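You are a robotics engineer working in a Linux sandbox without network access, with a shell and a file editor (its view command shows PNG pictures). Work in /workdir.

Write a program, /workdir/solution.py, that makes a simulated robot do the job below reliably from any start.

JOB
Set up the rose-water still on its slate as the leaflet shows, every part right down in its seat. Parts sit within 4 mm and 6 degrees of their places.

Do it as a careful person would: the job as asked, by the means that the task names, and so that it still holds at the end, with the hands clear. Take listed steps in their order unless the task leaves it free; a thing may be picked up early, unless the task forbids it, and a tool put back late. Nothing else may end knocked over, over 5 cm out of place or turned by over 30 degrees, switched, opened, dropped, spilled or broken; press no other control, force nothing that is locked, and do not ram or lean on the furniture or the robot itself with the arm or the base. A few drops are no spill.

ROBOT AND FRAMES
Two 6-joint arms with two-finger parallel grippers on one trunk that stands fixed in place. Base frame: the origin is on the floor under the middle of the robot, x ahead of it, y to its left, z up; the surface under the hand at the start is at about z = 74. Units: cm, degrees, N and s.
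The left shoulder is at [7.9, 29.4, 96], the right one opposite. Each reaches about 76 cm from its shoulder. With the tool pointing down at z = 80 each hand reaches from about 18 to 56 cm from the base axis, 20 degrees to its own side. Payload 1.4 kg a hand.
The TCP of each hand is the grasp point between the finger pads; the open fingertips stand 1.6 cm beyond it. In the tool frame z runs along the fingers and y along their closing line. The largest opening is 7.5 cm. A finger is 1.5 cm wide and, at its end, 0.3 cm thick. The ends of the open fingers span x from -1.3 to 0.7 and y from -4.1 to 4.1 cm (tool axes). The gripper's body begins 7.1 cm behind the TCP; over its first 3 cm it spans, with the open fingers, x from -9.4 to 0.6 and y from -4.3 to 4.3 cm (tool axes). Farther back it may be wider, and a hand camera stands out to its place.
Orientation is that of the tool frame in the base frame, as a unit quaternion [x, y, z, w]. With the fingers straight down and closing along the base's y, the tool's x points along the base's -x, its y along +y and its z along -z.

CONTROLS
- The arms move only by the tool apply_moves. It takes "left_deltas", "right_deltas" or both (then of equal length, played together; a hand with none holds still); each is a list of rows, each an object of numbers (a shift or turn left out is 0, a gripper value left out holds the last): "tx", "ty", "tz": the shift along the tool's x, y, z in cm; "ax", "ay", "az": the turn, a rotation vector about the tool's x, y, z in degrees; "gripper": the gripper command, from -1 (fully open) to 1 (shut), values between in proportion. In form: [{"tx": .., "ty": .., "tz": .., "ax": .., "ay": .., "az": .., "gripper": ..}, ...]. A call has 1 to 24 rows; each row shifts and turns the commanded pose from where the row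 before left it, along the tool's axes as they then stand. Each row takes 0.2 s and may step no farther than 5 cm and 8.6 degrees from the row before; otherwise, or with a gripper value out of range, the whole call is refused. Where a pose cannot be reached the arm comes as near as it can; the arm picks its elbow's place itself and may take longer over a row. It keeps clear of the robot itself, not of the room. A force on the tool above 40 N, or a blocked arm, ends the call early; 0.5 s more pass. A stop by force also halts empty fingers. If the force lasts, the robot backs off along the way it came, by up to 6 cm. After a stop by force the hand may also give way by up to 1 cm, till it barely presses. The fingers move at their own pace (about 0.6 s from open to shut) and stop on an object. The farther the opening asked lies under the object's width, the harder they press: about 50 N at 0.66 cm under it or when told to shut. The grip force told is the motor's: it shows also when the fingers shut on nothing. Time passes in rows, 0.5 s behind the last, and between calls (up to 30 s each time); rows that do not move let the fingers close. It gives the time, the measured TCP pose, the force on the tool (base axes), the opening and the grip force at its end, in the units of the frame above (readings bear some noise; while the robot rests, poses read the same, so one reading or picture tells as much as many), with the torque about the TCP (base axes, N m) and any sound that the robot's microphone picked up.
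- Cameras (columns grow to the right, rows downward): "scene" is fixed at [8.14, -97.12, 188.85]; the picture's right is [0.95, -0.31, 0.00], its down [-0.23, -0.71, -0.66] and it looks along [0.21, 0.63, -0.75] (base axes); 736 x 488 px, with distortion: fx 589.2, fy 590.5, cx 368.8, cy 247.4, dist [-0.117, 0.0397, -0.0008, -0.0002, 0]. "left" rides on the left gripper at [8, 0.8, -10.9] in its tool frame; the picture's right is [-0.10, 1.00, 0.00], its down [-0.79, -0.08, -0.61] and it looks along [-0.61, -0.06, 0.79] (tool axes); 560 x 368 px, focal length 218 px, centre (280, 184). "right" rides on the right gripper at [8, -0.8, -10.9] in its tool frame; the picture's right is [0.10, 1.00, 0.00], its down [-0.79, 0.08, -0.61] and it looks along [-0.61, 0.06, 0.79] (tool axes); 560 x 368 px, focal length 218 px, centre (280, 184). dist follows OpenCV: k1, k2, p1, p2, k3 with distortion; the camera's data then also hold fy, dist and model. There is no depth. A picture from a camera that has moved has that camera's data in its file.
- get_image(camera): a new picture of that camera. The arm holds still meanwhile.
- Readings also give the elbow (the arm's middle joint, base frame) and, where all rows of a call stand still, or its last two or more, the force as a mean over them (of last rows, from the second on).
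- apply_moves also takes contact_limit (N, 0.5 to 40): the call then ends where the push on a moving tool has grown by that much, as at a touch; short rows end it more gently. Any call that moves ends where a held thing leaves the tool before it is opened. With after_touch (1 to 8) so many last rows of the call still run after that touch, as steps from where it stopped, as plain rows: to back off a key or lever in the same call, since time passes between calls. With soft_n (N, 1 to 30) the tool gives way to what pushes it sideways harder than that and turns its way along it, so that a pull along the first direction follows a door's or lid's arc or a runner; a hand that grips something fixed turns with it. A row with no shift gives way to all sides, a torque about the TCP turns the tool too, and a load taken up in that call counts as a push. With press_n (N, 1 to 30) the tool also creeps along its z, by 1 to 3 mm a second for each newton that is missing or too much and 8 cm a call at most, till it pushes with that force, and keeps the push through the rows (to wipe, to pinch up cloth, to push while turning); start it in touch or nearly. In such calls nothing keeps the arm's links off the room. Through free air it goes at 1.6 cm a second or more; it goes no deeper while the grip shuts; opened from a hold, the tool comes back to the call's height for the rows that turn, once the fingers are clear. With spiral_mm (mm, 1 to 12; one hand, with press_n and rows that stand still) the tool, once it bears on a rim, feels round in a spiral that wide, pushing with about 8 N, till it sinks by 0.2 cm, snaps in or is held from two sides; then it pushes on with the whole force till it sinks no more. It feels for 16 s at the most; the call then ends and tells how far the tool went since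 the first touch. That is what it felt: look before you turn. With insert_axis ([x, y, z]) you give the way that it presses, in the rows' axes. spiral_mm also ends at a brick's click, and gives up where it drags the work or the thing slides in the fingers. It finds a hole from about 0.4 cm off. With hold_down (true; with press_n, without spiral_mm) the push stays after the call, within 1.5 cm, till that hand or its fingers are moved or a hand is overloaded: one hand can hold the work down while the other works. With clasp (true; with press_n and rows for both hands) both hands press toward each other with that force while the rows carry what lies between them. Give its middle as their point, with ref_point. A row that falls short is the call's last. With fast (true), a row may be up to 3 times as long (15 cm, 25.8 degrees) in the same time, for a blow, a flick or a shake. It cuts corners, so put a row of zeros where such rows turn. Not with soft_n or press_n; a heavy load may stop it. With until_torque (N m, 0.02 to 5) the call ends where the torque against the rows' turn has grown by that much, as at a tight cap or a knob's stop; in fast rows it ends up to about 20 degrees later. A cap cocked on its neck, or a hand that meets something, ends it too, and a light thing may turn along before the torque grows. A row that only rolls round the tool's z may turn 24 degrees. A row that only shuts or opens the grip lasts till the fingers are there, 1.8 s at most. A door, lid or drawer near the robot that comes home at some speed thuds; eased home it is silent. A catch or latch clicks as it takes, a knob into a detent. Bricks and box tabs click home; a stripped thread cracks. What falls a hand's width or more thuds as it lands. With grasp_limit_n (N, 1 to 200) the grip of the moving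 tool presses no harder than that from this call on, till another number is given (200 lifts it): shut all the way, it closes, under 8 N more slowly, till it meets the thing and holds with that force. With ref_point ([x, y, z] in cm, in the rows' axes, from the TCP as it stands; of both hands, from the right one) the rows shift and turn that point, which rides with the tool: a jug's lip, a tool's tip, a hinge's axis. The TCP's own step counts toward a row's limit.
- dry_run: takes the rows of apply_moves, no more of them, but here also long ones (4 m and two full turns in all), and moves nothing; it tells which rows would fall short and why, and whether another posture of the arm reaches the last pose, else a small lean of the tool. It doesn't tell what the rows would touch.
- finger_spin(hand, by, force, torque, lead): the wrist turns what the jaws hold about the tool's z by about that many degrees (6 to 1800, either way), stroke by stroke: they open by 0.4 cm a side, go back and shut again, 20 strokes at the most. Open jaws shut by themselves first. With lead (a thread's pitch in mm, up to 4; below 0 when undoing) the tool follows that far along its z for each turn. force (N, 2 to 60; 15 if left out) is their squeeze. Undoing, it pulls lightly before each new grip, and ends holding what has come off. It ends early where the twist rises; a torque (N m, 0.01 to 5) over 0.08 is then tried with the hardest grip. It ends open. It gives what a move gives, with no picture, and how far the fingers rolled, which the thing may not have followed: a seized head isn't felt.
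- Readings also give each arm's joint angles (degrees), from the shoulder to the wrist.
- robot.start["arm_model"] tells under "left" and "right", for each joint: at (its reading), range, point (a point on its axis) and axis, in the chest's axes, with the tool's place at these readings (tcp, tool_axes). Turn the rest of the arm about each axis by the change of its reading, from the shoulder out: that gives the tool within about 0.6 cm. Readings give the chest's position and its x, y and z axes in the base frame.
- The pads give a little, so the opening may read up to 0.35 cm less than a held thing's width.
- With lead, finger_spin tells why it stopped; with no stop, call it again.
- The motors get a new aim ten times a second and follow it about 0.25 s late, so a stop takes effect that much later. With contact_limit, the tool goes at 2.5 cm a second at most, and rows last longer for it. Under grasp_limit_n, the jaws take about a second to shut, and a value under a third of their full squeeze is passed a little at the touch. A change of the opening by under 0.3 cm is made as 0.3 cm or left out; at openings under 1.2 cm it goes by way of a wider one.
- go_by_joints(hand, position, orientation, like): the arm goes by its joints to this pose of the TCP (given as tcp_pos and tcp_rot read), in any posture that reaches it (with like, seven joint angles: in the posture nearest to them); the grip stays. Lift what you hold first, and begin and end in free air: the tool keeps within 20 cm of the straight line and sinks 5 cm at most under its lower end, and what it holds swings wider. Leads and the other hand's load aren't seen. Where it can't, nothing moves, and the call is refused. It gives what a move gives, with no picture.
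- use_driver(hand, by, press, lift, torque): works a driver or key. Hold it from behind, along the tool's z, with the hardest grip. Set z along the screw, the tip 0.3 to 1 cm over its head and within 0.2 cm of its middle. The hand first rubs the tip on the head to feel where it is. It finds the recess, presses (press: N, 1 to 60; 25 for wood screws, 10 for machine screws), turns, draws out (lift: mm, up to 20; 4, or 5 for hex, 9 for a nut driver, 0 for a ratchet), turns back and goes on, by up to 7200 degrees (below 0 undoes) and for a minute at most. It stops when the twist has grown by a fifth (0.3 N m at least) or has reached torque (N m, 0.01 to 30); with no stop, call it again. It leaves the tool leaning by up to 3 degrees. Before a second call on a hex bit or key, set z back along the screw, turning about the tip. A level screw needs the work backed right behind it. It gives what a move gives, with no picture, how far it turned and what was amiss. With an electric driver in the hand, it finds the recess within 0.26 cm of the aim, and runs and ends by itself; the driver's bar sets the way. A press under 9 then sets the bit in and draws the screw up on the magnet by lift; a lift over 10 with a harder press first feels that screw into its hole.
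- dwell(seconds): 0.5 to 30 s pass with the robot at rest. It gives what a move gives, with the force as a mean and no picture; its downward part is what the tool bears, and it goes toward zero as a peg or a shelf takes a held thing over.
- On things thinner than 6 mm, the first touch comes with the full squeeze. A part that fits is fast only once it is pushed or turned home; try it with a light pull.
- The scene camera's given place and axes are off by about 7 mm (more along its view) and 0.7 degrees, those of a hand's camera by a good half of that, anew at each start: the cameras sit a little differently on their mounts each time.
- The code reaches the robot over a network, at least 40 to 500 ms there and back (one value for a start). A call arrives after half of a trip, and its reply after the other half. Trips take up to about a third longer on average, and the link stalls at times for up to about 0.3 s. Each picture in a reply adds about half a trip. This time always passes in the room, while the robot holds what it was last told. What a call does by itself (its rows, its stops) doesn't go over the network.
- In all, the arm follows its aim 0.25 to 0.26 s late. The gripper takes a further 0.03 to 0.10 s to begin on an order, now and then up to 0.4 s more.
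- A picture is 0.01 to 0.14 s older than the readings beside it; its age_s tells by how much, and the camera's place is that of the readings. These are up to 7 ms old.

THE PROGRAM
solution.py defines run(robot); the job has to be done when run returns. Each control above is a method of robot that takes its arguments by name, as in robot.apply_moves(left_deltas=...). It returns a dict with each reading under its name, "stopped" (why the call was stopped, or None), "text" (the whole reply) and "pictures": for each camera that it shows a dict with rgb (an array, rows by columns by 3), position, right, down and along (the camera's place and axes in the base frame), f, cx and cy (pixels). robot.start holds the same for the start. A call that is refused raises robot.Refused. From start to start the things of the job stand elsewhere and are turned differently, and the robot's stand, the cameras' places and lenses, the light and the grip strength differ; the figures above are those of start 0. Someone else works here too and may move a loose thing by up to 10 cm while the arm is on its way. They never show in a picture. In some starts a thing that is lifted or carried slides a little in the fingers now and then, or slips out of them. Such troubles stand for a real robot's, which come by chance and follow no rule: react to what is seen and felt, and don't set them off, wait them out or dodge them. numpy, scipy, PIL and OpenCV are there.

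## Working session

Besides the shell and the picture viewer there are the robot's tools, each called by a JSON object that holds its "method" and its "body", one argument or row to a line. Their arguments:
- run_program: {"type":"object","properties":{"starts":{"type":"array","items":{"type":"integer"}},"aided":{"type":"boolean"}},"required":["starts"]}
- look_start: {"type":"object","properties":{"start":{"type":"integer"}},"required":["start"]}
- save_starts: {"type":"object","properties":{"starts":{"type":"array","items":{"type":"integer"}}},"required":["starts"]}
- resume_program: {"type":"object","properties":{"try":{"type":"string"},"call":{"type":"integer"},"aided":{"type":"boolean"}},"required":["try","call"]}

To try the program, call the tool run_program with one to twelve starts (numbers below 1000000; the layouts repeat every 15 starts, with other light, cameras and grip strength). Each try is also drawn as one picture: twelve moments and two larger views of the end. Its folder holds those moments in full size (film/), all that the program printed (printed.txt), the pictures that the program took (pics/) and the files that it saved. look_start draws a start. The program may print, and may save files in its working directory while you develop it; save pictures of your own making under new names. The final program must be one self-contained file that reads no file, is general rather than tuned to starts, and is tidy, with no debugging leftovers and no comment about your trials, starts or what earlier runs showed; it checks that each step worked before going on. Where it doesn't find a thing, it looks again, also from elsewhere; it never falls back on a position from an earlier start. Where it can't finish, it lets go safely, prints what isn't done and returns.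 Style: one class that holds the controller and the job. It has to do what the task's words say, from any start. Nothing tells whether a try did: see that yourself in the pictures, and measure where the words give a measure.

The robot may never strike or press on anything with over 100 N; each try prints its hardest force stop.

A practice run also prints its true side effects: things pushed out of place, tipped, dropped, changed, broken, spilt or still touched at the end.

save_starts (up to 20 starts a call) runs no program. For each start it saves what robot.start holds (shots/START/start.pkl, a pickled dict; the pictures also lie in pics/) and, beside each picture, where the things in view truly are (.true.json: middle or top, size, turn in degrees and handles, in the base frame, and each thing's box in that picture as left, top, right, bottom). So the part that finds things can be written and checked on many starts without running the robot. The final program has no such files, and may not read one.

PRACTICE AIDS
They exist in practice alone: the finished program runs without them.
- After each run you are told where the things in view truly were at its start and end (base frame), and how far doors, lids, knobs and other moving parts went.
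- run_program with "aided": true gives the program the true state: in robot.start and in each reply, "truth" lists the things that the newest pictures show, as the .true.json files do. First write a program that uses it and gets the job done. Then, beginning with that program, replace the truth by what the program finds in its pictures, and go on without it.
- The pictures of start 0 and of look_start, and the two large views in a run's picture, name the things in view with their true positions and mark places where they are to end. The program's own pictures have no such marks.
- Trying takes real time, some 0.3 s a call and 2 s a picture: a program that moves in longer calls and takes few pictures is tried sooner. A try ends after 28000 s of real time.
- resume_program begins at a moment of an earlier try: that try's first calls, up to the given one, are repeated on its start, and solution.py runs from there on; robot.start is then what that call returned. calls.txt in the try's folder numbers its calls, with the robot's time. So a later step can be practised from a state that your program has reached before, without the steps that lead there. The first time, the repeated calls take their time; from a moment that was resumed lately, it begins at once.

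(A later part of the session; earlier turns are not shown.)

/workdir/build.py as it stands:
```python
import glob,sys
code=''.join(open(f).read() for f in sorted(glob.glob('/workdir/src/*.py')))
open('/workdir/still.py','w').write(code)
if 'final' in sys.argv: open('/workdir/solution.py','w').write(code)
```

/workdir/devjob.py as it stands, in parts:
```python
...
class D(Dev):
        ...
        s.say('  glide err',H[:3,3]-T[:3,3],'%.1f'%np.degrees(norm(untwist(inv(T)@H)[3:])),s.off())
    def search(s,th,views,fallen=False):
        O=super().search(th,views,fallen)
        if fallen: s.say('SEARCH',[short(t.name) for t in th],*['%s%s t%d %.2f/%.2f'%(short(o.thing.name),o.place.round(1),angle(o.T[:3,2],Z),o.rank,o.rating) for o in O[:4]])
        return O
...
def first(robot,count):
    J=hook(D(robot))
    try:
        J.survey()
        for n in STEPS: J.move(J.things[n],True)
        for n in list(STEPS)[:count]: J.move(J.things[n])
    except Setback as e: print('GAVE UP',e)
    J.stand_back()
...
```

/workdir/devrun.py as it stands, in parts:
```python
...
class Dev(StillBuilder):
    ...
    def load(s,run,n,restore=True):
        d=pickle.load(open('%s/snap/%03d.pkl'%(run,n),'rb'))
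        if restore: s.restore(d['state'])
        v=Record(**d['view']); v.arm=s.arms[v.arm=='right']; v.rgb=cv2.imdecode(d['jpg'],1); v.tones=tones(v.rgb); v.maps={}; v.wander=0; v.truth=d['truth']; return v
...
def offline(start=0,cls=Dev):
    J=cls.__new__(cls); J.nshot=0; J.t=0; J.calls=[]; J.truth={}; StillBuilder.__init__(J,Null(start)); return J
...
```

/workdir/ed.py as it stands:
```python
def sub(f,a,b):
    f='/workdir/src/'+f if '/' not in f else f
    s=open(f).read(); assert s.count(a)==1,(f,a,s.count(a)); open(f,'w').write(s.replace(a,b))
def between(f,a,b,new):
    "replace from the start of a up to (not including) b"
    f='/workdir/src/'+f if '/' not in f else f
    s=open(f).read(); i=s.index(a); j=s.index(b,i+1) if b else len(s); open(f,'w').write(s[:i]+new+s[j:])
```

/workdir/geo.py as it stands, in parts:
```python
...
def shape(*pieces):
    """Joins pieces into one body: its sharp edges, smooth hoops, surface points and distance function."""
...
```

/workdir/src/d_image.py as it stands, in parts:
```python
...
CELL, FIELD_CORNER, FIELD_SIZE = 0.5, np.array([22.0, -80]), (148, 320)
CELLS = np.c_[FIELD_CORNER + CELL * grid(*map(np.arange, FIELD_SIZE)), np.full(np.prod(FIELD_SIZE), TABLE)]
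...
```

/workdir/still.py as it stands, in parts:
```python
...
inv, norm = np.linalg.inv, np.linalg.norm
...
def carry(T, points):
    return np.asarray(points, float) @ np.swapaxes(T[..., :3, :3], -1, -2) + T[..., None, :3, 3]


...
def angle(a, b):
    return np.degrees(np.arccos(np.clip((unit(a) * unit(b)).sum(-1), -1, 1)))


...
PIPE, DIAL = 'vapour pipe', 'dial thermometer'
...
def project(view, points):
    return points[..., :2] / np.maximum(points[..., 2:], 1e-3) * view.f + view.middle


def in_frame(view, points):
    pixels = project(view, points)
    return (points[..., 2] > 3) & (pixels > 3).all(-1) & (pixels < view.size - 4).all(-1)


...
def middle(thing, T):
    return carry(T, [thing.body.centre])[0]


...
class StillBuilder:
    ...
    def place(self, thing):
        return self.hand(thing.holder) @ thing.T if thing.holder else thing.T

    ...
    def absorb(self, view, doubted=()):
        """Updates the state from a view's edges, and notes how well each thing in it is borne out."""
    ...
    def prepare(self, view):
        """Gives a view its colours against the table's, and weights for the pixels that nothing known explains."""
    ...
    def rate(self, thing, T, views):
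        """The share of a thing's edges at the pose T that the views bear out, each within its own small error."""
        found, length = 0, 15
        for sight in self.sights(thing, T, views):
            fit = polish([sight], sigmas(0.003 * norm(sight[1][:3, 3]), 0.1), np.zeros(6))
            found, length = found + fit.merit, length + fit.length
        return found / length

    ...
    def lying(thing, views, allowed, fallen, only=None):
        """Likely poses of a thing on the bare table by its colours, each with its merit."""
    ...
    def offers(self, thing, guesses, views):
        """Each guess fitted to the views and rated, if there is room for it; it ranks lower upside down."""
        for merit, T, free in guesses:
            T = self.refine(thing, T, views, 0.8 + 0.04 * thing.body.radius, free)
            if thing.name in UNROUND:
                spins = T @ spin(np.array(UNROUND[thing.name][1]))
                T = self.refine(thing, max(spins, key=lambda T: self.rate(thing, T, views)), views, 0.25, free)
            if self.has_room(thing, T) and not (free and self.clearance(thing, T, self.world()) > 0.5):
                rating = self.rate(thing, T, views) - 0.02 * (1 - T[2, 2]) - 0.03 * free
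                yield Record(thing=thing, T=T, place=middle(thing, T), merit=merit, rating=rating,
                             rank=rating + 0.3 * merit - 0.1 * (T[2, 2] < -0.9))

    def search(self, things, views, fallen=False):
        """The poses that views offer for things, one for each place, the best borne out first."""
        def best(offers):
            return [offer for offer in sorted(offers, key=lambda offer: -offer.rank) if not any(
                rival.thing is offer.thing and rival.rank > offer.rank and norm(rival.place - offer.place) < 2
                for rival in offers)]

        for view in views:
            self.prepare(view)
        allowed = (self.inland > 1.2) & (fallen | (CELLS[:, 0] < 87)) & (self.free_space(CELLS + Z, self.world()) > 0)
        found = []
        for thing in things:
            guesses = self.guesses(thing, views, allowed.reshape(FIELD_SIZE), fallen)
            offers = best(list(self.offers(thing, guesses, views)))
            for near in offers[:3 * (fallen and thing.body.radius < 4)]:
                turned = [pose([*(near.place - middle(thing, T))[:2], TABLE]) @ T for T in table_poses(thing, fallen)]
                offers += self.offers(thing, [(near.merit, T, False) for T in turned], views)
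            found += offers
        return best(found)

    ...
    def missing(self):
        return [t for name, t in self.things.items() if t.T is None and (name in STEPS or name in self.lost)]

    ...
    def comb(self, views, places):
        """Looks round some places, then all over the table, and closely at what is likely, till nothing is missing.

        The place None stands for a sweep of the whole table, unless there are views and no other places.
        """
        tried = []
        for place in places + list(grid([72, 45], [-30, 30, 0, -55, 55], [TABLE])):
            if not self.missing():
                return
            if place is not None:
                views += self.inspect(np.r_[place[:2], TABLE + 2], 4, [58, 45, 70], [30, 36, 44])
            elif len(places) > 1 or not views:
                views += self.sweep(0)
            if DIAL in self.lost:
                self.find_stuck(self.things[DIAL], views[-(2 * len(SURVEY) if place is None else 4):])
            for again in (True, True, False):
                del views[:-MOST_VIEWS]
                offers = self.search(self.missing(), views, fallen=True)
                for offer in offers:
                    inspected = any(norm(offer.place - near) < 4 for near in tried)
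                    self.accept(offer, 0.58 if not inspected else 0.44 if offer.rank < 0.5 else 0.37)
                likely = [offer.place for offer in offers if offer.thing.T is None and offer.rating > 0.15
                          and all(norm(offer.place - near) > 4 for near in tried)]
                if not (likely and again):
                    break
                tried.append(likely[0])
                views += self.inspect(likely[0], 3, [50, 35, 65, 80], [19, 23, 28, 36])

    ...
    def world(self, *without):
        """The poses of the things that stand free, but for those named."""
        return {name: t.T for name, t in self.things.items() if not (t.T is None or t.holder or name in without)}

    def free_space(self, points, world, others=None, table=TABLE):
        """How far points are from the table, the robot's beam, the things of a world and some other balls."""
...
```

{"method": "run_program", "body": {
  "starts": [141,142,143,144,128,127],
  "aided": true
}}

```text
start 141: the program ran to its end; ended at 452 s after 122 calls; force stops 0; side effects: none; picture: runs/061_start141/film.png
truly, at the start (base frame, cm): spirit burner middle [41.7, 10.6, 75.6], turned 176.0 degrees; wick holder middle [61.8, -27.0, 77.9], turned -90.0 degrees; black stove ring middle [59.1, 24.1, 78.0], turned -122.0 degrees; copper boiler middle [40.2, 33.6, 78.4], turned -1.0 degrees; petal sieve middle [60.9, 43.0, 75.4], turned -109.0 degrees; petal column middle [69.3, 5.0, 76.9], turned 83.0 degrees; copper helmet middle [44.1, 19.9, 77.4], turned -91.0 degrees; receiving bottle middle [48.9, -26.0, 77.3], turned 41.0 degrees; steel drip cone middle [70.0, -12.1, 75.9], turned 143.0 degrees; black tripod middle [46.0, -53.9, 79.9],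 turned 40.0 degrees; cooler pot middle [32.8, -30.5, 77.8], turned 11.0 degrees; cooling coil middle [73.4, -42.5, 79.9], turned 117.0 degrees; vapour pipe middle [34.6, -7.8, 79.7], turned -87.0 degrees; dial thermometer middle [54.8, -36.6, 75.5], turned 32.0 degrees; drilled rest middle [61.8, -36.7, 75.7], turned -90.0 degrees
truly, at the end (base frame, cm): spirit burner middle [41.7, 10.6, 75.6], turned 176.0 degrees; wick holder middle [61.8, -27.0, 77.9], turned -90.0 degrees; black stove ring middle [59.1, 24.1, 78.0], turned -122.0 degrees; copper boiler middle [40.2, 33.6, 78.4], turned -1.0 degrees; petal sieve middle [60.9, 43.0, 75.4], turned -109.0 degrees; petal column middle [69.3, 5.0, 76.9], turned 83.0 degrees; copper helmet middle [44.1, 19.9, 77.4], turned -91.0 degrees; receiving bottle middle [48.9, -26.0, 77.3], turned 41.0 degrees; steel drip cone middle [70.0, -12.1, 75.9], turned 143.0 degrees; black tripod middle [46.0, -53.9, 79.9], turned 40.0 degrees; cooler pot middle [32.8, -30.5, 77.8], turned 11.0 degrees; cooling coil middle [73.4, -42.5, 79.9], turned 117.0 degrees; vapour pipe middle [34.6, -7.8, 79.7], turned -87.0 degrees; dial thermometer middle [54.7, -36.4, 75.5], turned 32.0 degrees; drilled rest middle [61.8, -36.7, 75.7], turned -90.0 degrees; stepped rest middle [34.6, -7.8, 77.4], turned -87.0 degrees
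178.2 (array([ 54.69, -36.27,  75.62]), np.float64(0.509139102983846)) {'name': 'dial thermometer', 'centre': [54.7, -36.5, 75.5], 'size': [3.5, 3.5, 3.1], 'yaw': 32.0, 'tilt': 0, 'foot_top_z': [74.0, 77.1]}
301.4 (array([ 54.64, -36.18,  75.63]), np.float64(0.7284742796776518)) {'name': 'dial thermometer', 'centre': [54.7, -36.4, 75.6], 'size': [3.5, 3.5, 3.1], 'yaw': 32.0, 'tilt': 0, 'foot_top_z': [74.0, 77.1]}
422.1 (array([ 54.71, -36.13,  75.62]), np.float64(0.5282640715375748)) {'name': 'dial thermometer', 'centre': [54.7, -36.4, 75.5], 'size': [3.5, 3.5, 3.1], 'yaw': 32.0, 'tilt': 0, 'foot_top_z': [74.0, 77.1]}

start 142: the program ran to its end; ended at 1826 s after 356 calls; force stops 0; side effects: none; picture: runs/061_start142/film.png
truly, at the start (base frame, cm): spirit burner middle [36.0, 17.9, 75.6], turned 101.0 degrees; wick holder middle [61.8, -27.0, 77.9], turned -90.0 degrees; black stove ring middle [62.7, 22.6, 78.0], turned -140.0 degrees; copper boiler middle [48.3, 47.3, 78.4], turned 175.0 degrees; petal sieve middle [48.4, 21.5, 75.4], turned -95.0 degrees; petal column middle [66.9, 42.1, 76.9], turned -106.0 degrees; copper helmet middle [37.7, 31.0, 77.4], turned 159.0 degrees; receiving bottle middle [40.7, -20.1, 77.3], turned -20.0 degrees; steel drip cone middle [70.8, -25.3, 75.9], turned 109.0 degrees; black tripod middle [49.2, -45.7, 79.9], turned 29.0 degrees; cooler pot middle [47.2, -31.6, 77.8], turned -72.0 degrees; cooling coil middle [72.1, -51.0, 79.9], turned 27.0 degrees; vapour pipe middle [35.9, -3.9, 79.7], turned -77.0 degrees; dial thermometer middle [33.4, -33.7, 75.5], turned 46.0 degrees; drilled rest middle [61.8, -36.7, 75.7], turned -90.0 degrees
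truly, at the end (base frame, cm): spirit burner middle [36.0, 17.9, 75.6], turned 101.0 degrees; wick holder middle [61.8, -27.0, 77.9], turned -90.0 degrees; black stove ring middle [62.7, 22.6, 78.0], turned -140.0 degrees; copper boiler middle [48.3, 47.3, 78.4], turned 175.0 degrees; petal sieve middle [48.4, 21.5, 75.4], turned -95.0 degrees; petal column middle [66.9, 42.1, 76.9], turned -106.0 degrees; copper helmet middle [37.7, 31.0, 77.4], turned 159.0 degrees; receiving bottle middle [40.7, -20.1, 77.3], turned -20.0 degrees; steel drip cone middle [70.8, -25.3, 75.9], turned 109.0 degrees; black tripod middle [49.2, -45.7, 79.9], turned 29.0 degrees; cooler pot middle [47.4, -31.6, 77.8], turned -72.0 degrees; cooling coil middle [72.1, -51.0, 79.9], turned 27.0 degrees; vapour pipe middle [35.9, -3.9, 79.7], turned -77.0 degrees; dial thermometer middle [40.3, -32.7, 75.0], turned 139.0 degrees; drilled rest middle [61.8, -36.7, 75.7], turned -90.0 degrees
Setback: the fingers missed the dial thermometer.
1793.2 (array([ 40.8 , -32.81,  75.12]), np.float64(51.192653776382166)) {'name': 'dial thermometer', 'centre': [40.3, -32.7, 75.0], 'size': [3.5, 3.5, 3.1], 'yaw': 139.0, 'tilt': 52, 'foot_top_z': [72.5, 77.6]}

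start 143: the program ran to its end; ended at 404 s after 101 calls; force stops 0; side effects: none; picture: runs/061_start143/film.png
truly, at the start (base frame, cm): spirit burner middle [40.0, 17.7, 75.6], turned -115.0 degrees; wick holder middle [73.6, -22.6, 77.9], turned -101.0 degrees; black stove ring middle [69.1, 25.7, 78.0], turned -68.0 degrees; copper boiler middle [52.4, 43.4, 78.4], turned -86.0 degrees; petal sieve middle [53.7, 22.3, 75.4], turned 174.0 degrees; petal column middle [39.8, 42.3, 76.9], turned -164.0 degrees; copper helmet middle [40.2, 27.4, 77.4], turned -82.0 degrees; receiving bottle middle [39.4, -19.1, 77.3], turned 116.0 degrees; steel drip cone middle [76.1, -39.6, 75.3], turned 71.0 degrees; black tripod middle [46.0, -44.9, 79.9], turned 84.0 degrees; cooler pot middle [44.1, -30.1, 77.8], turned -76.0 degrees; cooling coil middle [59.0, -48.0, 79.9], turned -99.0 degrees; vapour pipe middle [40.0, 0.5, 79.7], turned -86.0 degrees; dial thermometer middle [48.5, -10.5, 75.5], turned 76.0 degrees; stepped rest middle [40.0, 0.5, 77.4], turned -86.0 degrees; slate base middle [59.8, 0.0, 75.3], turned -90.0 degrees
truly, at the end (base frame, cm): spirit burner middle [40.0, 17.7, 75.6], turned -115.0 degrees; wick holder middle [73.6, -22.6, 77.9], turned -101.0 degrees; black stove ring middle [69.1, 25.7, 78.0], turned -68.0 degrees; copper boiler middle [52.4, 43.4, 78.4], turned -86.0 degrees; petal sieve middle [53.7, 22.3, 75.4], turned 174.0 degrees; petal column middle [39.8, 42.3, 76.9], turned -164.0 degrees; copper helmet middle [40.2, 27.4, 77.4], turned -82.0 degrees; receiving bottle middle [39.4, -19.1, 77.3], turned 116.0 degrees; steel drip cone middle [76.1, -39.6, 75.3], turned 71.0 degrees; black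 tripod middle [46.0, -44.9, 79.9], turned 84.0 degrees; cooler pot middle [44.1, -30.1, 77.8], turned -76.0 degrees; cooling coil middle [59.0, -48.0, 79.9], turned -99.0 degrees; vapour pipe middle [40.0, 0.5, 79.7], turned -86.0 degrees; dial thermometer middle [47.1, -15.8, 75.6], turned -105.0 degrees
238.2 (array([ 49.09, -10.32,  75.69]), np.float64(0.7822867394162525)) {'name': 'dial thermometer', 'centre': [48.5, -10.6, 75.5], 'size': [3.5, 3.5, 3.1], 'yaw': 76.0, 'tilt': 0, 'foot_top_z': [74.0, 77.1]}
368.4 (array([ 47.73, -15.53,  75.56]), np.float64(179.9113639778986)) {'name': 'dial thermometer', 'centre': [47.1, -15.8, 75.6], 'size': [3.5, 3.5, 3.1], 'yaw': -105.0, 'tilt': 180, 'foot_top_z': [74.0, 77.1]}

start 144: the program ran to its end; ended at 333 s after 96 calls; force stops 0; side effects: none; picture: runs/061_start144/film.png
truly, at the start (base frame, cm): spirit burner middle [46.1, 14.9, 75.6], turned -92.0 degrees; wick holder middle [68.1, -25.0, 77.9], turned -79.0 degrees; black stove ring middle [67.1, 22.4, 78.0], turned -86.0 degrees; copper boiler middle [49.2, 39.2, 78.4], turned -41.0 degrees; petal sieve middle [55.6, 16.5, 75.4], turned 7.0 degrees; petal column middle [73.8, 35.6, 76.9], turned -179.0 degrees; copper helmet middle [43.9, 23.6, 77.4], turned -92.0 degrees; receiving bottle middle [44.1, -18.9, 77.3], turned -12.0 degrees; steel drip cone middle [52.5, -30.7, 75.9], turned -9.0 degrees; black tripod middle [52.9, -46.1, 79.9], turned 32.0 degrees; cooler pot middle [38.0, -36.9, 77.8], turned 131.0 degrees; cooling coil middle [72.1, -55.7, 79.9], turned 94.0 degrees; vapour pipe middle [44.2, -1.1, 79.7], turned -68.0 degrees; dial thermometer middle [51.4, -23.7, 75.5], turned -59.0 degrees
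truly, at the end (base frame, cm): spirit burner middle [46.1, 14.9, 75.6], turned -92.0 degrees; wick holder middle [68.1, -25.0, 77.9], turned -79.0 degrees; black stove ring middle [67.1, 22.4, 78.0], turned -86.0 degrees; copper boiler middle [49.2, 39.2, 78.4], turned -41.0 degrees; petal sieve middle [55.6, 16.5, 75.4], turned 7.0 degrees; petal column middle [73.8, 35.6, 76.9], turned -179.0 degrees; receiving bottle middle [44.1, -18.9, 77.3], turned -12.0 degrees; steel drip cone middle [44.0, -38.1, 75.9], turned 138.0 degrees; black tripod middle [52.9, -46.1, 79.9], turned 32.0 degrees; cooler pot middle [38.0, -36.9, 77.8], turned 131.0 degrees; cooling coil middle [72.1, -55.7, 79.9], turned 94.0 degrees; vapour pipe middle [44.2, -1.1, 79.7], turned -68.0 degrees; dial thermometer middle [61.9, -29.9, 75.6], turned 84.0 degrees
Setback: the dial thermometer isn't where it was.
297.9 (array([ 61.37, -29.41,  75.52]), np.float64(179.92212983245582)) {'name': 'dial thermometer', 'centre': [61.9, -29.9, 75.6], 'size': [3.5, 3.5, 3.1], 'yaw': 84.0, 'tilt': 180, 'foot_top_z': [74.0, 77.1]}

start 128: the program ran to its end; ended at 612 s after 142 calls; force stops 0; side effects: none; picture: runs/061_start128/film.png
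truly, at the start (base frame, cm): spirit burner middle [40.0, 17.7, 75.6], turned -115.0 degrees; wick holder middle [73.6, -22.6, 77.9], turned -101.0 degrees; black stove ring middle [69.1, 25.7, 78.0], turned -68.0 degrees; copper boiler middle [52.4, 43.4, 78.4], turned -86.0 degrees; petal sieve middle [53.7, 22.3, 75.4], turned 174.0 degrees; petal column middle [39.8, 42.3, 76.9], turned -164.0 degrees; copper helmet middle [40.2, 27.4, 77.4], turned -82.0 degrees; receiving bottle middle [39.4, -19.1, 77.3], turned 116.0 degrees; steel drip cone middle [76.1, -39.6, 75.3], turned 71.0 degrees; black tripod middle [46.0, -44.9, 79.9], turned 84.0 degrees; cooler pot middle [44.1, -30.1, 77.8], turned -76.0 degrees; cooling coil middle [59.0, -48.0, 79.9], turned -99.0 degrees; vapour pipe middle [40.0, 0.5, 79.7], turned -86.0 degrees; dial thermometer middle [48.5, -10.5, 75.5], turned 76.0 degrees; stepped rest middle [40.0, 0.5, 77.4], turned -86.0 degrees; slate base middle [59.8, 0.0, 75.3], turned -90.0 degrees
truly, at the end (base frame, cm): spirit burner middle [40.0, 17.7, 75.6], turned -115.0 degrees; wick holder middle [73.6, -22.6, 77.9], turned -101.0 degrees; black stove ring middle [69.1, 25.7, 78.0], turned -68.0 degrees; copper boiler middle [52.4, 43.4, 78.4], turned -86.0 degrees; petal sieve middle [53.7, 22.3, 75.4], turned 174.0 degrees; petal column middle [39.8, 42.3, 76.9], turned -164.0 degrees; copper helmet middle [40.2, 27.4, 77.4], turned -82.0 degrees; receiving bottle middle [39.4, -19.1, 77.3], turned 116.0 degrees; steel drip cone middle [76.1, -39.6, 75.3], turned 71.0 degrees; black tripod middle [46.0, -44.9, 79.9], turned 84.0 degrees; cooler pot middle [44.1, -30.1, 77.8], turned -76.0 degrees; cooling coil middle [59.0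, -48.0, 79.9], turned -99.0 degrees; vapour pipe middle [40.0, 0.5, 79.7], turned -86.0 degrees; dial thermometer middle [48.1, -12.4, 75.8], turned -20.0 degrees
246.3 (array([ 48.87, -10.27,  75.68]), np.float64(0.6915778269402184)) {'name': 'dial thermometer', 'centre': [48.4, -10.4, 75.5], 'size': [3.5, 3.5, 3.1], 'yaw': 76.0, 'tilt': 0, 'foot_top_z': [74.0, 77.1]}
414.4 (array([ 48.82, -10.33,  75.68]), np.float64(0.818997202602942)) {'name': 'dial thermometer', 'centre': [48.4, -10.4, 75.5], 'size': [3.5, 3.5, 3.1], 'yaw': 76.0, 'tilt': 0, 'foot_top_z': [74.0, 77.1]}
580.4 (array([ 48.57, -12.27,  75.85]), np.float64(91.91924224840847)) {'name': 'dial thermometer', 'centre': [48.1, -12.4, 75.8], 'size': [3.5, 3.5, 3.1], 'yaw': -20.0, 'tilt': 92, 'foot_top_z': [73.7, 77.8]}

start 127: the program ran to its end; ended at 242 s after 87 calls; force stops 0; side effects: none; picture: runs/061_start127/film.png
truly, at the start (base frame, cm): spirit burner middle [36.0, 17.9, 75.6], turned 101.0 degrees; wick holder middle [61.8, -27.0, 77.9], turned -90.0 degrees; black stove ring middle [62.7, 22.6, 78.0], turned -140.0 degrees; copper boiler middle [48.3, 47.2, 78.4], turned 175.0 degrees; petal sieve middle [48.5, 21.5, 75.4], turned -95.0 degrees; petal column middle [66.9, 42.1, 76.9], turned -106.0 degrees; copper helmet middle [37.7, 31.0, 77.4], turned 159.0 degrees; receiving bottle middle [40.6, -20.1, 77.3], turned -20.0 degrees; steel drip cone middle [70.8, -25.3, 75.9], turned 109.0 degrees; black tripod middle [49.2, -45.7, 79.9], turned 29.0 degrees; cooler pot middle [47.2, -31.6, 77.8], turned -72.0 degrees; cooling coil middle [72.1, -51.0, 79.9], turned 27.0 degrees; vapour pipe middle [35.9, -3.9, 79.7], turned -77.0 degrees; dial thermometer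 middle [33.4, -33.7, 75.5], turned 46.0 degrees; stepped rest middle [35.9, -3.9, 77.4], turned -77.0 degrees; drilled rest middle [61.8, -36.8, 75.7], turned -90.0 degrees
truly, at the end (base frame, cm): spirit burner middle [36.0, 17.9, 75.6], turned 101.0 degrees; wick holder middle [61.8, -27.0, 77.9], turned -90.0 degrees; black stove ring middle [62.7, 22.6, 78.0], turned -140.0 degrees; copper boiler middle [48.3, 47.2, 78.4], turned 175.0 degrees; petal sieve middle [48.5, 21.5, 75.4], turned -95.0 degrees; petal column middle [66.9, 42.1, 76.9], turned -106.0 degrees; copper helmet middle [37.7, 31.0, 77.4], turned 159.0 degrees; receiving bottle middle [40.7, -20.1, 77.3], turned -20.0 degrees; steel drip cone middle [70.8, -25.3, 75.9], turned 109.0 degrees; black tripod middle [49.2, -45.7, 79.9], turned 29.0 degrees; cooler pot middle [47.3, -31.7, 77.8], turned -72.0 degrees; cooling coil middle [72.1, -51.0, 79.9], turned 27.0 degrees; vapour pipe middle [35.9, -3.9, 79.7], turned -77.0 degrees; dial thermometer middle [36.3, -22.2, 75.6], turned -156.0 degrees; drilled rest middle [61.8, -36.8, 75.7], turned -90.0 degrees
Setback: the fingers missed the dial thermometer.
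204.4 (array([ 36.89, -22.25,  75.64]), np.float64(179.8951289269037)) {'name': 'dial thermometer', 'centre': [36.3, -22.2, 75.6], 'size': [3.5, 3.5, 3.1], 'yaw': -156.0, 'tilt': 180, 'foot_top_z': [74.0, 77.1]}
```

```bash
cd /workdir && for s in 142 144 127; do echo == $s; sed -n '/DROPPED/,$p' runs/061_start$s/log.txt | grep -v '^ look [0-9]* [lr] *$' | cut -c1-190 | head -70; done
```

```text
== 142
DROPPED 114.4
RECOVER width 0.0
LOSE dial thermometer [ 34.54 -33.84  79.54] [33.4, -33.7, 75.5]
SEARCH []
PICK dial thermometer right cost 0.3 pitch 25 put_aside t=151
 look 23 r 0.67/34  true c[36.2, -30.8, 73.0] foot 71.4 tilt 0
  glide err [-0.01  0.06  0.02] 0.6 
 look 24* r 0.66/32  true c[36.5, -30.7, 73.0] foot 71.5 tilt 0
  glide err [ 0.49 -0.14  0.24] 0.8 
 look 25* r 0.66/34  true c[36.7, -30.5, 73.0] foot 71.5 tilt 0
  glide err [ 0.04 -0.17  0.04] 0.2 
 look 26 r 0.58/36  true c[36.8, -30.3, 73.0] foot 71.4 tilt 0
  glide err [ 0.1  -0.11  0.22] 0.4 
  WITHDRAW width 0.0 gap 3.4880457255233446
  glide err [-0.2   0.14 -0.26] 0.5 
SETBACK the fingers missed the dial thermometer.
LOSE dial thermometer [ 37.5  -30.56  71.3 ] [36.8, -30.3, 73.0]
SEARCH ['ther'] ther[ 29.5 -17.2  75.6] t90 0.31/0.19 ther[ 27.5 -28.   75.7] t88 0.29/0.19 ther[ 27.5 -16.6  75.6] t90 0.26/0.15 ther[ 29.5 -27.   75.8] t91 0.25/0.15
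SEARCH ['ther'] ther[ 28.9 -16.1  75.4] t90 0.29/0.18 ther[ 28.  -35.7  75. ] t50 0.28/0.17 ther[ 29.5 -33.3  75.7] t91 0.26/0.14 ther[63.6  0.9 75.6] t0 0.25/0.15
SEARCH ['ther'] ther[ 56.2 -48.6  75.8] t90 0.36/0.23 ther[ 54.6 -47.1  75.6] t89 0.32/0.19 ther[ 27.2 -17.2  75.5] t91 0.29/0.17 ther[63.6  1.  75.6] t0 0.25/0.14
SEARCH ['ther'] ther[ 40.8 -32.9  75. ] t51 0.59/0.52 ther[51.6 11.5 75.8] t89 0.31/0.23 ther[51.1  9.1 75.7] t90 0.28/0.21 ther[ 28.9 -17.1  75.5] t90 0.27/0.17
SEARCH ['ther'] ther[ 55.2 -44.6  75.7] t0 0.31/0.21 ther[ 55.1 -47.6  75.8] t89 0.29/0.17 ther[ 53.3 -44.3  82.1] t122 0.26/0.16 ther[ 29.4 -19.9  76. ] t92 0.25/0.15
SEARCH ['ther'] ther[ 27.2 -18.8  75.4] t91 0.26/0.16 ther[ 29.4 -19.8  76. ] t92 0.25/0.15 ther[ 27.1 -15.3  75.5] t90 0.25/0.15 ther[ 27.1 -63.8  75.6] t90 0.23/0.15
SEARCH ['ther'] ther[ 27.4 -23.1  76.1] t88 0.27/0.17 ther[ 27.2 -19.6  75.5] t91 0.26/0.16 ther[ 29.4 -20.1  76. ] t92 0.25/0.15 ther[ 27.1 -63.6  75.6] t89 0.23/0.15
SEARCH ['ther'] ther[ 45.6 -30.8  74.9] t50 0.34/0.24 ther[ 44.  -33.4  74.7] t50 0.28/0.17 ther[ 26.4 -21.7  75.1] t50 0.27/0.17 ther[ 44.1 -32.8  83.1] t12 0.26/0.16
SEARCH ['ther'] ther[ 55.  -47.8  79.7] t15 0.29/0.17 ther[ 26.3 -21.6  75.2] t50 0.27/0.17 ther[ 26.5 -18.8  74.9] t50 0.26/0.16 ther[ 54.8 -46.3  75.7] t90 0.25/0.13
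SEARCH ['ther'] ther[ 27.  -22.9  75.8] t89 0.26/0.16 ther[ 26.4 -20.   75.1] t50 0.25/0.16 ther[ 54.9 -48.   80.2] t10 0.24/0.14 ther[ 53.6 -43.6  81.3] t5 0.24/0.14
SEARCH ['ther'] ther[ 26.3 -22.7  75.2] t51 0.28/0.18 ther[ 55.1 -48.2  80.6] t11 0.25/0.14 ther[ 28.7 -72.7  75.2] t50 0.24/0.16 ther[ 28.8 -18.4  75.7] t91 0.24/0.15
SEARCH ['ther'] ther[48.6  9.1 75.5] t0 0.30/0.23 ther[ 26.4 -21.6  75.1] t51 0.27/0.17 ther[49.5 11.5 75.8] t89 0.27/0.20 ther[ 54.7 -47.8  79.8] t14 0.27/0.16
SEARCH ['ther'] ther[ 26.3 -22.2  75.3] t50 0.27/0.17 ther[ 26.5 -19.6  74.9] t50 0.26/0.18 ther[ 29.  -22.5  75.5] t88 0.26/0.16 ther[ 54.7 -47.2  80.2] t44 0.24/0.13
SEARCH ['ther'] ther[ 77.5 -54.3  75.6] t0 0.32/0.26 ther[ 54.7 -47.7  80.7] t16 0.31/0.19 ther[ 26.4 -21.6  75.2] t50 0.28/0.18 ther[ 54.8 -46.2  75.7] t90 0.24/0.13
SEARCH ['ther'] ther[ 75.2 -53.2  75.8] t0 0.32/0.26 ther[ 54.4 -48.   80.7] t9 0.31/0.19 ther[ 26.4 -21.6  75.2] t50 0.27/0.17 ther[ 27.5 -23.1  76. ] t88 0.26/0.16
SEARCH ['ther'] ther[ 29.5 -22.8  75.7] t91 0.27/0.17 ther[ 30.1 -76.1  74.9] t51 0.26/0.17 ther[ 27.5 -23.   75.9] t87 0.25/0.15 ther[ 29.5 -70.9  75.6] t90 0.25/0.16
SEARCH ['ther'] ther[ 29.5 -23.3  75.7] t91 0.26/0.16 ther[ 29.5 -70.9  75.6] t89 0.24/0.16 ther[ 27.5 -23.3  75.9] t88 0.23/0.13 ther[ 54.6 -47.5  80.1] t45 0.23/0.12
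SEARCH ['ther'] ther[ 29.5 -23.9  75.7] t91 0.27/0.16 ther[ 28.9 -50.2  75.6] t89 0.24/0.16 ther[ 29.5 -70.9  75.6] t90 0.24/0.16 ther[34.7 -4.  76.9] t37 0.24/0.14
SEARCH ['ther'] ther[ 46.2 -33.2  74.8] t50 0.36/0.26 ther[34.4 -5.3 77. ] t15 0.31/0.21 ther[ 29.5 -24.   75.8] t91 0.26/0.16 ther[ 27.5 -24.6  75.9] t88 0.24/0.14
SEARCH ['ther'] ther[ 29.5 -23.1  75.7] t91 0.26/0.17 ther[ 27.5 -22.9  75.9] t87 0.24/0.15 ther[ 26.6 -20.9  75.1] t51 0.24/0.15 ther[34.9 -5.3 76.9] t3 0.23/0.12
SEARCH ['ther'] ther[ 46.5 -33.9  75.5] t90 0.38/0.27 ther[ 29.5 -23.6  75.8] t91 0.25/0.16 ther[ 46.1 -35.   83.3] t24 0.25/0.14 ther[34.7 -4.2 76.9] t1 0.23/0.14
SEARCH ['ther'] ther[ 76.2 -13.5  76.8] t138 0.35/0.23 ther[73.9 21.6 75. ] t50 0.27/0.20 ther[ 29.5 -23.7  75.7] t91 0.25/0.16 ther[ 27.1 -23.9  75.7] t89 0.24/0.15
SEARCH ['ther'] ther[ 75.6 -13.5  75.3] t0 0.32/0.22 ther[ 27.7 -23.3  75.7] t90 0.27/0.18 ther[51.1  9.3 75.6] t0 0.23/0.17 ther[74.6 22.5 75.6] t0 0.23/0.15
SEARCH ['ther'] ther[ 75.9 -13.6  75.8] t142 0.34/0.20 ther[74.1 20.5 75. ] t50 0.33/0.26 ther[ 27.8 -23.3  75.7] t90 0.27/0.18 ther[ 27.8 -28.7  75.7] t90 0.24/0.17
SEARCH ['ther'] ther[ 76.6 -13.9  76.6] t141 0.37/0.23 ther[73.5 21.  75. ] t50 0.34/0.26 ther[ 25.9 -27.9  75.7] t89 0.26/0.18 ther[ 27.8 -28.3  75.6] t90 0.25/0.17
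SEARCH ['ther'] ther[ 75.9 -13.3  75.2] t0 0.36/0.23 ther[73.4 21.  75. ] t50 0.35/0.26 ther[36.5 35.6 75.7] t90 0.26/0.19 ther[ 30.4 -72.8  75.1] t51 0.25/0.15
SEARCH ['ther'] ther[74.3 19.9 75.1] t50 0.35/0.26 ther[ 75.3 -13.6  75.2] t50 0.32/0.20 ther[27.3 30.2 75.8] t90 0.31/0.23 ther[ 77.4 -12.8  75.1] t50 0.28/0.15
SEARCH ['ther'] ther[ 75.8 -13.6  75.2] t0 0.38/0.24 ther[ 46.5 -13.7  75. ] t50 0.37/0.25 ther[27.1 32.5 75.6] t89 0.31/0.23 ther[ 76.1 -15.5  75.7] t90 0.29/0.15
 look 114 r   bott:0.25/75
SEARCH ['ther'] ther[ 75.4 -12.7  75.4] t0 0.33/0.20 ther[27.1 32.  75.7] t89 0.33/0.25 ther[ 76.1 -14.   76.9] t138 0.31/0.18 ther[ 45.9 -72.7  74.8] t50 0.25/0.15
SEARCH ['ther'] ther[ 76.2 -14.5  76.9] t136 0.33/0.19 ther[ 77.4 -13.4  75.1] t50 0.31/0.17 ther[69.5 22.7 75.7] t90 0.29/0.19 ther[70.8 22.6 78.8] t87 0.26/0.16
SEARCH ['ther'] ther[ 40.8 -32.8  75.1] t50 0.52/0.45 ther[ 27.5 -20.9  75.7] t89 0.29/0.22 ther[ 27.5 -28.9  75.7] t89 0.29/0.19 ther[ 28.1 -27.1  74.9] t50 0.25/0.15
SEARCH ['ther'] ther[ 54.9 -46.2  75.8] t90 0.30/0.20 ther[ 27.5 -27.9  75.8] t90 0.28/0.19 ther[ 27.5 -25.8  75.8] t88 0.28/0.20 ther[ 29.5 -25.3  75.9] t91 0.26/0.19
SEARCH ['ther'] ther[ 69.  -50.9  76.1] t89 0.32/0.22 ther[ 52.8 -44.9  82.8] t12 0.29/0.18 ther[ 67.7 -52.5  79.2] t49 0.29/0.19 ther[ 51.5 -42.7  83.1] t9 0.28/0.18
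SEARCH ['ther'] ther[ 29.5 -70.9  75.6] t90 0.31/0.23 ther[ 27.5 -25.7  75.8] t88 0.28/0.20 ther[ 51.8 -43.4  83.1] t24 0.27/0.17 ther[ 29.5 -25.3  75.9] t91 0.26/0.19
SEARCH ['ther'] ther[ 40.8 -32.8  75.1] t51 0.55/0.49 ther[ 54.  -48.   83.4] t137 0.28/0.18 ther[ 27.5 -25.7  75.8] t88 0.28/0.20 ther[ 55.3 -46.1  75. ] t50 0.24/0.13
FOUND dial thermometer [ 40.8  -32.81  75.12] 51 0.49 true [40.3, -32.7, 75.0] 52
== 144
DROPPED 112.0
RECOVER width 0.0
LOSE dial thermometer [ 50.88 -23.3   77.27] [51.4, -23.7, 75.5]
SEARCH []
PICK dial thermometer right cost 0.8 pitch 25 put_aside t=166
 look 24 r  true c[54.1, -29.5, 73.0] foot 71.5 tilt 0
  glide err [-0.16 -0.09  0.11] 0.3 
 look 25 r 0.49/4  true c[54.2, -29.7, 73.0] foot 71.4 tilt 0
  glide err [-0.23 -0.13  0.13] 0.3 
 look 26 r 0.05/14 0.05/15 0.05/14  true c[62.0, -29.9, 75.7] foot 74.0 tilt 176 cone:0.07/105 cone:0.08/105 cone:0.08/105
  WITHDRAW width 6.53 gap 3.4880457255233446
  glide err [ 0.2  -0.07  0.04] 0.1 
SETBACK the dial thermometer isn't where it was.
LOSE dial thermometer [ 53.08 -28.16  71.43] [62.0, -29.9, 75.7]
LOSE steel drip cone [ 51.98 -30.35  74.07] [44.0, -38.1, 75.9]
SEARCH ['ther', 'cone'] ther[ 61.4 -29.4  75.5] t179 0.55/0.48 ther[ 43.2 -37.5  75. ] t50 0.44/0.32 cone[ 43.5 -37.9  75.9] t179 0.44/0.47 cone[ 62.  -29.3  75.2] t62 0.34/0.25
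SEARCH ['ther', 'cone'] ther[ 61.4 -29.4  75.5] t179 0.61/0.54 cone[ 43.5 -37.9  75.9] t179 0.45/0.47 ther[ 43.2 -37.4  75. ] t51 0.44/0.32 cone[ 62.2 -29.4  75. ] t63 0.32/0.23
FOUND dial thermometer [ 61.36 -29.4   75.51] 179 0.54 true [61.9, -29.9, 75.6] 180
SEARCH ['cone'] cone[ 43.5 -37.8  76. ] t179 0.54/0.54 cone[ 41.9 -35.   75.2] t62 0.23/0.19 cone[ 36.  -30.1  75.2] t62 0.20/0.16 cone[ 34.8 -28.5  75.2] t62 0.18/0.14
FOUND steel drip cone [ 43.49 -37.84  76.04] 179 0.54 true [44.0, -38.1, 75.9] 180
== 127
DROPPED 108.8
RECOVER width 0.0
LOSE dial thermometer [ 34.73 -33.83  78.03] [33.4, -33.7, 75.5]
SEARCH []
PICK dial thermometer right cost 0.3 pitch 24 put_aside t=144
 look 23 r 0.78/34  true c[36.1, -31.0, 73.0] foot 71.5 tilt 0
  glide err [-0.14  0.03 -0.08] 0.3 
 look 24 r 0.63/34  true c[36.2, -30.8, 73.0] foot 71.4 tilt 0
  glide err [-0.07  0.12  0.03] 0.1 
 look 25* r 0.73/32  true c[36.5, -30.6, 73.0] foot 71.4 tilt 0
  glide err [-0.44 -0.18  0.01] 0.9 
 look 26 r 0.68/33  true c[36.6, -30.5, 73.0] foot 71.4 tilt 0
  glide err [-0.51 -0.14  0.05] 1.2 
  WITHDRAW width 0.0 gap 3.4880457255233446
  glide err [ 0.66 -0.05  0.12] 1.3 
SETBACK the fingers missed the dial thermometer.
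LOSE dial thermometer [ 37.39 -30.6   71.44] [36.6, -30.5, 73.0]
SEARCH ['ther'] ther[ 36.9 -22.3  75.6] t179 0.67/0.60
FOUND dial thermometer [ 36.89 -22.25  75.64] 179 0.60 true [36.3, -22.2, 75.6] 180
```

```bash
cd /workdir && grep -n -B8 -A8 -m1 "40.8 -32.9" runs/061_start142/log.txt | cut -c1-100; cat devrun.py | head -60; grep -l "J.load" t8*.py; sed -n 1,30p t86.py
```

```text
49- look 43 l  
50- look 44 r  
51- look 45 r  
52- look 46 r  
53- look 47 r  
54- look 48 r  
55- look 49 r  
56- look 50 r  
57:SEARCH ['ther'] ther[ 40.8 -32.9  75. ] t51 0.59/0.52 ther[51.6 11.5 75.8] t89 0.31/0.23 ther[51.
58- look 51 r  
59- look 52 r  
60- look 53 r  
61-SEARCH ['ther'] ther[ 55.2 -44.6  75.7] t0 0.31/0.21 ther[ 55.1 -47.6  75.8] t89 0.29/0.17 ther[ 
62- look 54 r  
63- look 55 r  
64- look 56 r  
65-SEARCH ['ther'] ther[ 27.2 -18.8  75.4] t91 0.26/0.16 ther[ 29.4 -19.8  76. ] t92 0.25/0.15 ther[
"dev wrapper: logs looks and calls"
from dev import *
import os
class Dev(StillBuilder):
    def __init__(s,robot):
        s.nshot=0; s.t=0; s.calls=[]; s.truth={}; super().__init__(robot); os.makedirs('snap',exist_ok=True)
    def read(s,reply):
        s.t=reply.get('time_s',0); s.last=reply; return super().read(reply)
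    def state(s):
        return dict(x=s.x.copy(),P=s.P.copy(),seated=list(s.seated),lost=dict(s.lost),inland=None if s.inland is None else s.inland.astype(np.float16),things={n:(t.T,t.holder and t.holder.name) for n,t in s.things.items()},extra={n:{k:v for k,v in vars(t).items() if k in('gap','misses','laid')} for n,t in s.things.items()},
          arms={a.name:{k:v for k,v in vars(a).items() if k!='held'} for a in s.arms})
    def restore(s,d):
        s.x=d['x'].copy(); s.P=d['P'].astype(float); s.seated=list(d['seated']); s.inland=d.get('inland'); s.lost=dict(d.get('lost',{})); A={a.name:a for a in s.arms}
        for a in s.arms: vars(a).update(d['arms'][a.name]); a.held=None; a.table=list(a.table)
        for n,(T,h) in d['things'].items():
            t=s.things[n]; t.T=T; t.holder=A.get(h)
            if h: A[h].held=t
            vars(t).update(d.get('extra',{}).get(n,{}))
    def shoot(s,arm):
        g=s.robot.get_image; box=[]
        class Spy:
            def get_image(_,**k): box.append(g(**k)); return box[0]
        r=s.robot; s.robot=Spy()
        try: v=super().shoot(arm)
        finally: s.robot=r
        for o in box[0].get('truth',[]): s.truth[o['name']]=o
        s.nshot+=1; v.n=s.nshot
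        d={k:x for k,x in vars(v).items() if k not in('arm','tones','maps','rgb')}; d['arm']=arm.name
        pickle.dump(dict(view=d,state=s.state(),truth=box[0].get('truth'),t=s.t,jpg=cv2.imencode('.png',v.rgb)[1]),open('snap/%03d.pkl'%v.n,'wb'))
        return v
    def load(s,run,n,restore=True):
        d=pickle.load(open('%s/snap/%03d.pkl'%(run,n),'rb'))
        if restore: s.restore(d['state'])
        v=Record(**d['view']); v.arm=s.arms[v.arm=='right']; v.rgb=cv2.imdecode(d['jpg'],1); v.tones=tones(v.rgb); v.maps={}; v.wander=0; v.truth=d['truth']; return v
class Null:
    def __init__(s,start=0): s.start=pickle.load(open(f'/workdir/shots/{start}/start.pkl','rb'))
def offline(start=0,cls=Dev):
    J=cls.__new__(cls); J.nshot=0; J.t=0; J.calls=[]; J.truth={}; StillBuilder.__init__(J,Null(start)); return J
def save(J,tag): pickle.dump(J.state(),open('snap/%s.pkl'%tag,'wb'))
t80.py
t81.py
t82.py
t83.py
t84.py
t85.py
from devjob import *
import still
J=offline(0); w=J.things[WICK]; G={}
for h in (1.85,1.73):
    HOLDS[WICK]=hold(1.6, 2.2) + hold(h, 2.2) + hold(1.3, 2.2, toll=1) + hold(0.5, 1.3, toll=3)+ hold(1.45, 3, -0.16, 65, toll=5)
    G[h]=make_grips(WICK,w.body)
seen=set()
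for f in sorted(glob.glob('runs/0[34]*/snap/survey.pkl'))[::-1]:
    k=int(f.split('start')[1].split('/')[0])%15
    if k in seen: continue
    seen.add(k); J.restore(pickle.load(open(f,'rb'))); s=''
    for h,g in G.items():
        w.grips=g; p=J.plan(w,False); s+=' | %.1f %s p%d %s early %s'%(p.cost,kind(p),angle((w.T@p.grip)[:3,2],-Z),carry(inv(p.grip),[[0,0,1.85]])[0],bool(J.plan(w,True)))
    print(k,s,flush=True)
```

```bash
cd /workdir && python3 - <<'E'
from ed import sub
sub('h_find.py',"place=middle(thing, T), merit=merit, rating=rating,","place=middle(thing, T), merit=merit, free=free, rating=rating,")
sub('h_find.py','''    def search(self, things, views, fallen=False):
        """The poses that views offer for things, one for each place, the best borne out first."""''','''    def search(self, things, views, fallen=False, earlier=()):
        """The poses that views offer for things, one for each place, the best first; good earlier ones are retried."""''')
sub('h_find.py','''            offers = best(list(self.offers(''','''            guesses += [(old.merit, old.T, old.free) for old in earlier if old.thing is thing and old.rating > 0.4]
            offers = best(list(self.offers(''')
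sub('h_find.py',"        tried = []\n","        tried, offers = [], []\n")
sub('h_find.py',"self.search(self.missing(), views, fallen=True)","self.search(self.missing(), views, fallen=True, earlier=offers)")
sub('/workdir/devjob.py','''def search(s,th,views,fallen=False):
        O=super().search(th,views,fallen)''','''def search(s,th,views,fallen=False,earlier=()):
        O=super().search(th,views,fallen,earlier)''')
E
python3 build.py; awk 'length>120' still.py; cat > t87.py <<'E'
from devrun import *
J=offline(142%15); V=[]; O=[]; th=J.things[DIAL]
for n in range(27,54):
    v=J.load('runs/061_start142',n); J.absorb(v); V.append(v)
    if n in (50,53):
        O=J.search([th],V,True,O); print(n,[(o.place.round(1),round(o.merit,2),round(o.rank,2),round(o.rating,2)) for o in O[:3]])
T=O[0].T; ims=[]
for v in V:
    p=carry(inv(v.T),[middle(th,T)])
    if in_frame(v,p).all():
        u=project(v,p)[0]; r=int(v.f*6/p[0,2]); cr=cv2.resize(cv2.getRectSubPix(v.rgb,(2*r,2*r),tuple(map(float,u))),(150,150))[::-1,::-1,::-1].copy()
        cv2.putText(cr,'%d %.2f'%(v.n,J.rate(th,T,[v])),(2,12),0,.45,(255,0,0),1); ims.append(cr)
while len(ims)%8: ims.append(0*ims[0])
cv2.imwrite('v/a.png',np.vstack([np.hstack(ims[i:i+8]) for i in range(0,len(ims),8)]))
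E
python3 t87.py
```

```text
50 [(array([ 40.8, -32.9,  75. ]), np.float32(0.23), np.float64(0.59), np.float64(0.52)), (array([51.6, 11.5, 75.8]), np.float32(0.26), np.float64(0.31), np.float64(0.23)), (array([51. ,  9.1, 75.7]), np.float32(0.26), np.float64(0.29), np.float64(0.21))]
53 [(array([ 40.8, -32.8,  75.1]), np.float32(0.23), np.float64(0.62), np.float64(0.55)), (array([51.1,  9.1, 75.7]), np.float32(0.27), np.float64(0.29), np.float64(0.21)), (array([ 27.2, -19.6,  75.5]), np.float32(0.32), np.float64(0.25), np.float64(0.15))]
```

View /workdir/v/a.png

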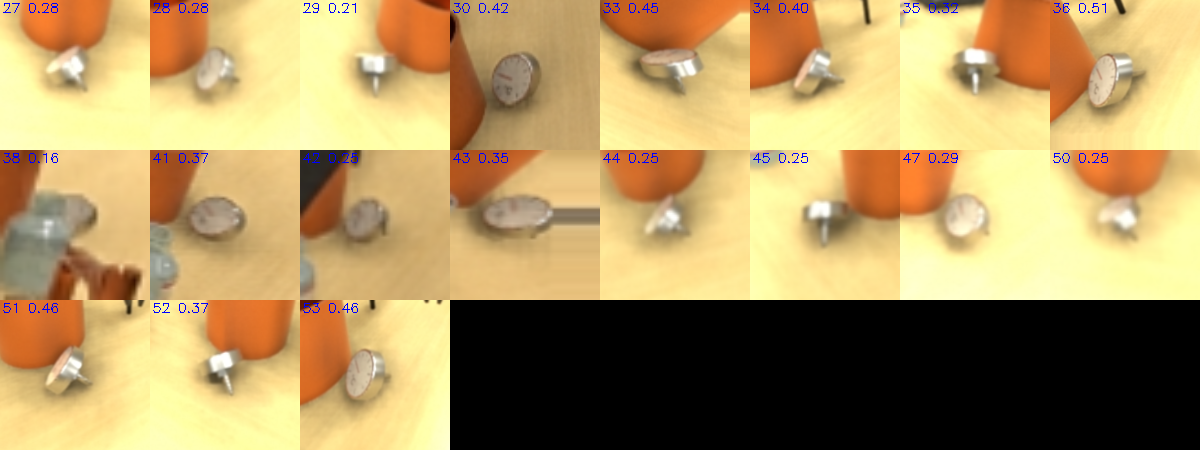

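```bash
cd /workdir && cat > t88.py <<'E'
from devrun import *
J=offline(142%15); V=[]; O=[]; th=J.things[DIAL]
for n in range(27,37):
    v=J.load('runs/061_start142',n); J.absorb(v); V.append(v)
    if n in (30,33,36):
        for v in V: J.prepare(v)
        al=((J.inland > 1.2) & (J.free_space(CELLS + Z, J.world()) > 0))
        near=norm((CELLS-J.lost[DIAL][:3,3])[:,:2],axis=1)<15
        for a in (al,al*(1+.5*near),al&near):
            t=time.time(); G=J.lying(th,V,a.reshape(FIELD_SIZE),True)
            print(n,len(G),'%.2f..%.2f'%(G[0][0],G[-1][0]),[(k,round(float(m),2),int(angle(T[:3,2],Z))) for k,(m,T) in enumerate(G) if norm(middle(th,T)[:2]-[40.8,-32.8])<2.5],'edge',sum(middle(th,T)[0]<31 for m,T in G),'%.1fs'%(time.time()-t))
I=J.inland.reshape(FIELD_SIZE).astype(float); print(FIELD_CORNER,CELL,FIELD_SIZE)
a=np.vstack([np.hstack([v.rgb[::-1,::-1,::-1] for v in V[i:i+2]]) for i in (0,2)])
b=cv2.resize(np.uint8(np.clip(I*20,0,200)+55*(I>1.2))[::-1,::-1],(1120,int(1120*I.shape[0]/I.shape[1])))
cv2.imwrite('v/a.png',np.vstack([a,cv2.cvtColor(b,cv2.COLOR_GRAY2BGR)]))
E
python3 t88.py; grep -n -A28 "^def table_top" src/d_image.py
```

```text
30 30 0.38..0.29 [] edge 10 0.2s
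30 30 0.57..0.36 [(19, 0.4, 50)] edge 21 0.2s
30 30 0.38..0.24 [(19, 0.27, 50)] edge 21 0.2s
33 30 0.42..0.31 [] edge 11 0.2s
33 30 0.60..0.36 [(28, 0.36, 50)] edge 24 0.2s
33 30 0.40..0.24 [(27, 0.24, 50)] edge 24 0.2s
36 30 0.42..0.31 [] edge 9 0.3s
36 30 0.61..0.32 [(29, 0.32, 50)] edge 19 0.3s
36 30 0.40..0.19 [(18, 0.22, 50), (20, 0.21, 0), (24, 0.2, 90), (28, 0.19, 90)] edge 23 0.3s
[ 22. -80.] 0.5 (148, 320)
191:def table_top(views, axes):
192-    """How far each cell lies inside the rim of the table that the views show, a rectangle along the given axes."""
193-    bare = cv2.erode(np.uint8(paint_volume(views, ['table'], 1)[0] > 0.2), np.ones((3, 3)))
194-    labels, cells = cv2.connectedComponents(bare)[1].ravel(), (CELLS @ axes)[:, :2]
195-    top = cells[labels == np.bincount(labels)[1:].argmax() + 1]
196-    lanes = [[along[across // 4 == lane] for lane in np.unique(across // 4)] for along, across in (top.T, top.T[::-1])]
197-    low, high = ([np.median([end(lane) for lane in way]) for way in lanes] for end in (np.min, np.max))
198-    return np.minimum(cells - low, high - cells).min(1).clip(0)
199-
200-
201-def paint_fit(volume, body, T):
202-    """For each cell, how well the body at the pose T over that cell fills a volume and leaves its surround free."""
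203-    skin = body.skin[carry(T, body.skin[:, :3])[:, 2] < (len(volume) - 1) * CELL]
204-    skin = skin[(np.arange(60) * 0.618 % 1 * len(skin)).astype(int)]
205-    inside, halo, foot = (carry(T, skin[:, :3] + out * skin[:, 3:]) for out in (-0.1, 1.2, 2.5))
206-    halo = np.vstack([halo, foot * [1, 1, 0]])
207-    halo = halo[(body.distance(carry(inv(T), halo)) > 0.9) & (halo[:, 2] > -0.5)]
208-    fit, padded = 0, np.pad(volume, ((0, 0), (50, 50), (50, 50)))
209-    for points, weight in ((inside, 1), (halo, -0.75)):
210-        for i, j, k in np.round(points / CELL).astype(int) + [50, 50, 0]:
211-            level = padded[np.clip(k, 0, len(volume) - 1)]
212-            fit = fit + level[i:i + FIELD_SIZE[0], j:j + FIELD_SIZE[1]] * np.float32(weight / len(points))
213-    return fit
214-
215-
216-def tumble_fit(volume, body, seeds, rng):
217-    """Poses through some seed points, turned any way, at which a body fills a volume well, and how well."""
218-    skin = body.skin[(np.arange(50) * 0.618 % 1 * len(body.skin)).astype(int)]
219-    inside, halo = skin[:, :3] - 0.1 * skin[:, 3:], skin[:, :3] + 1.2 * skin[:, 3:]
```

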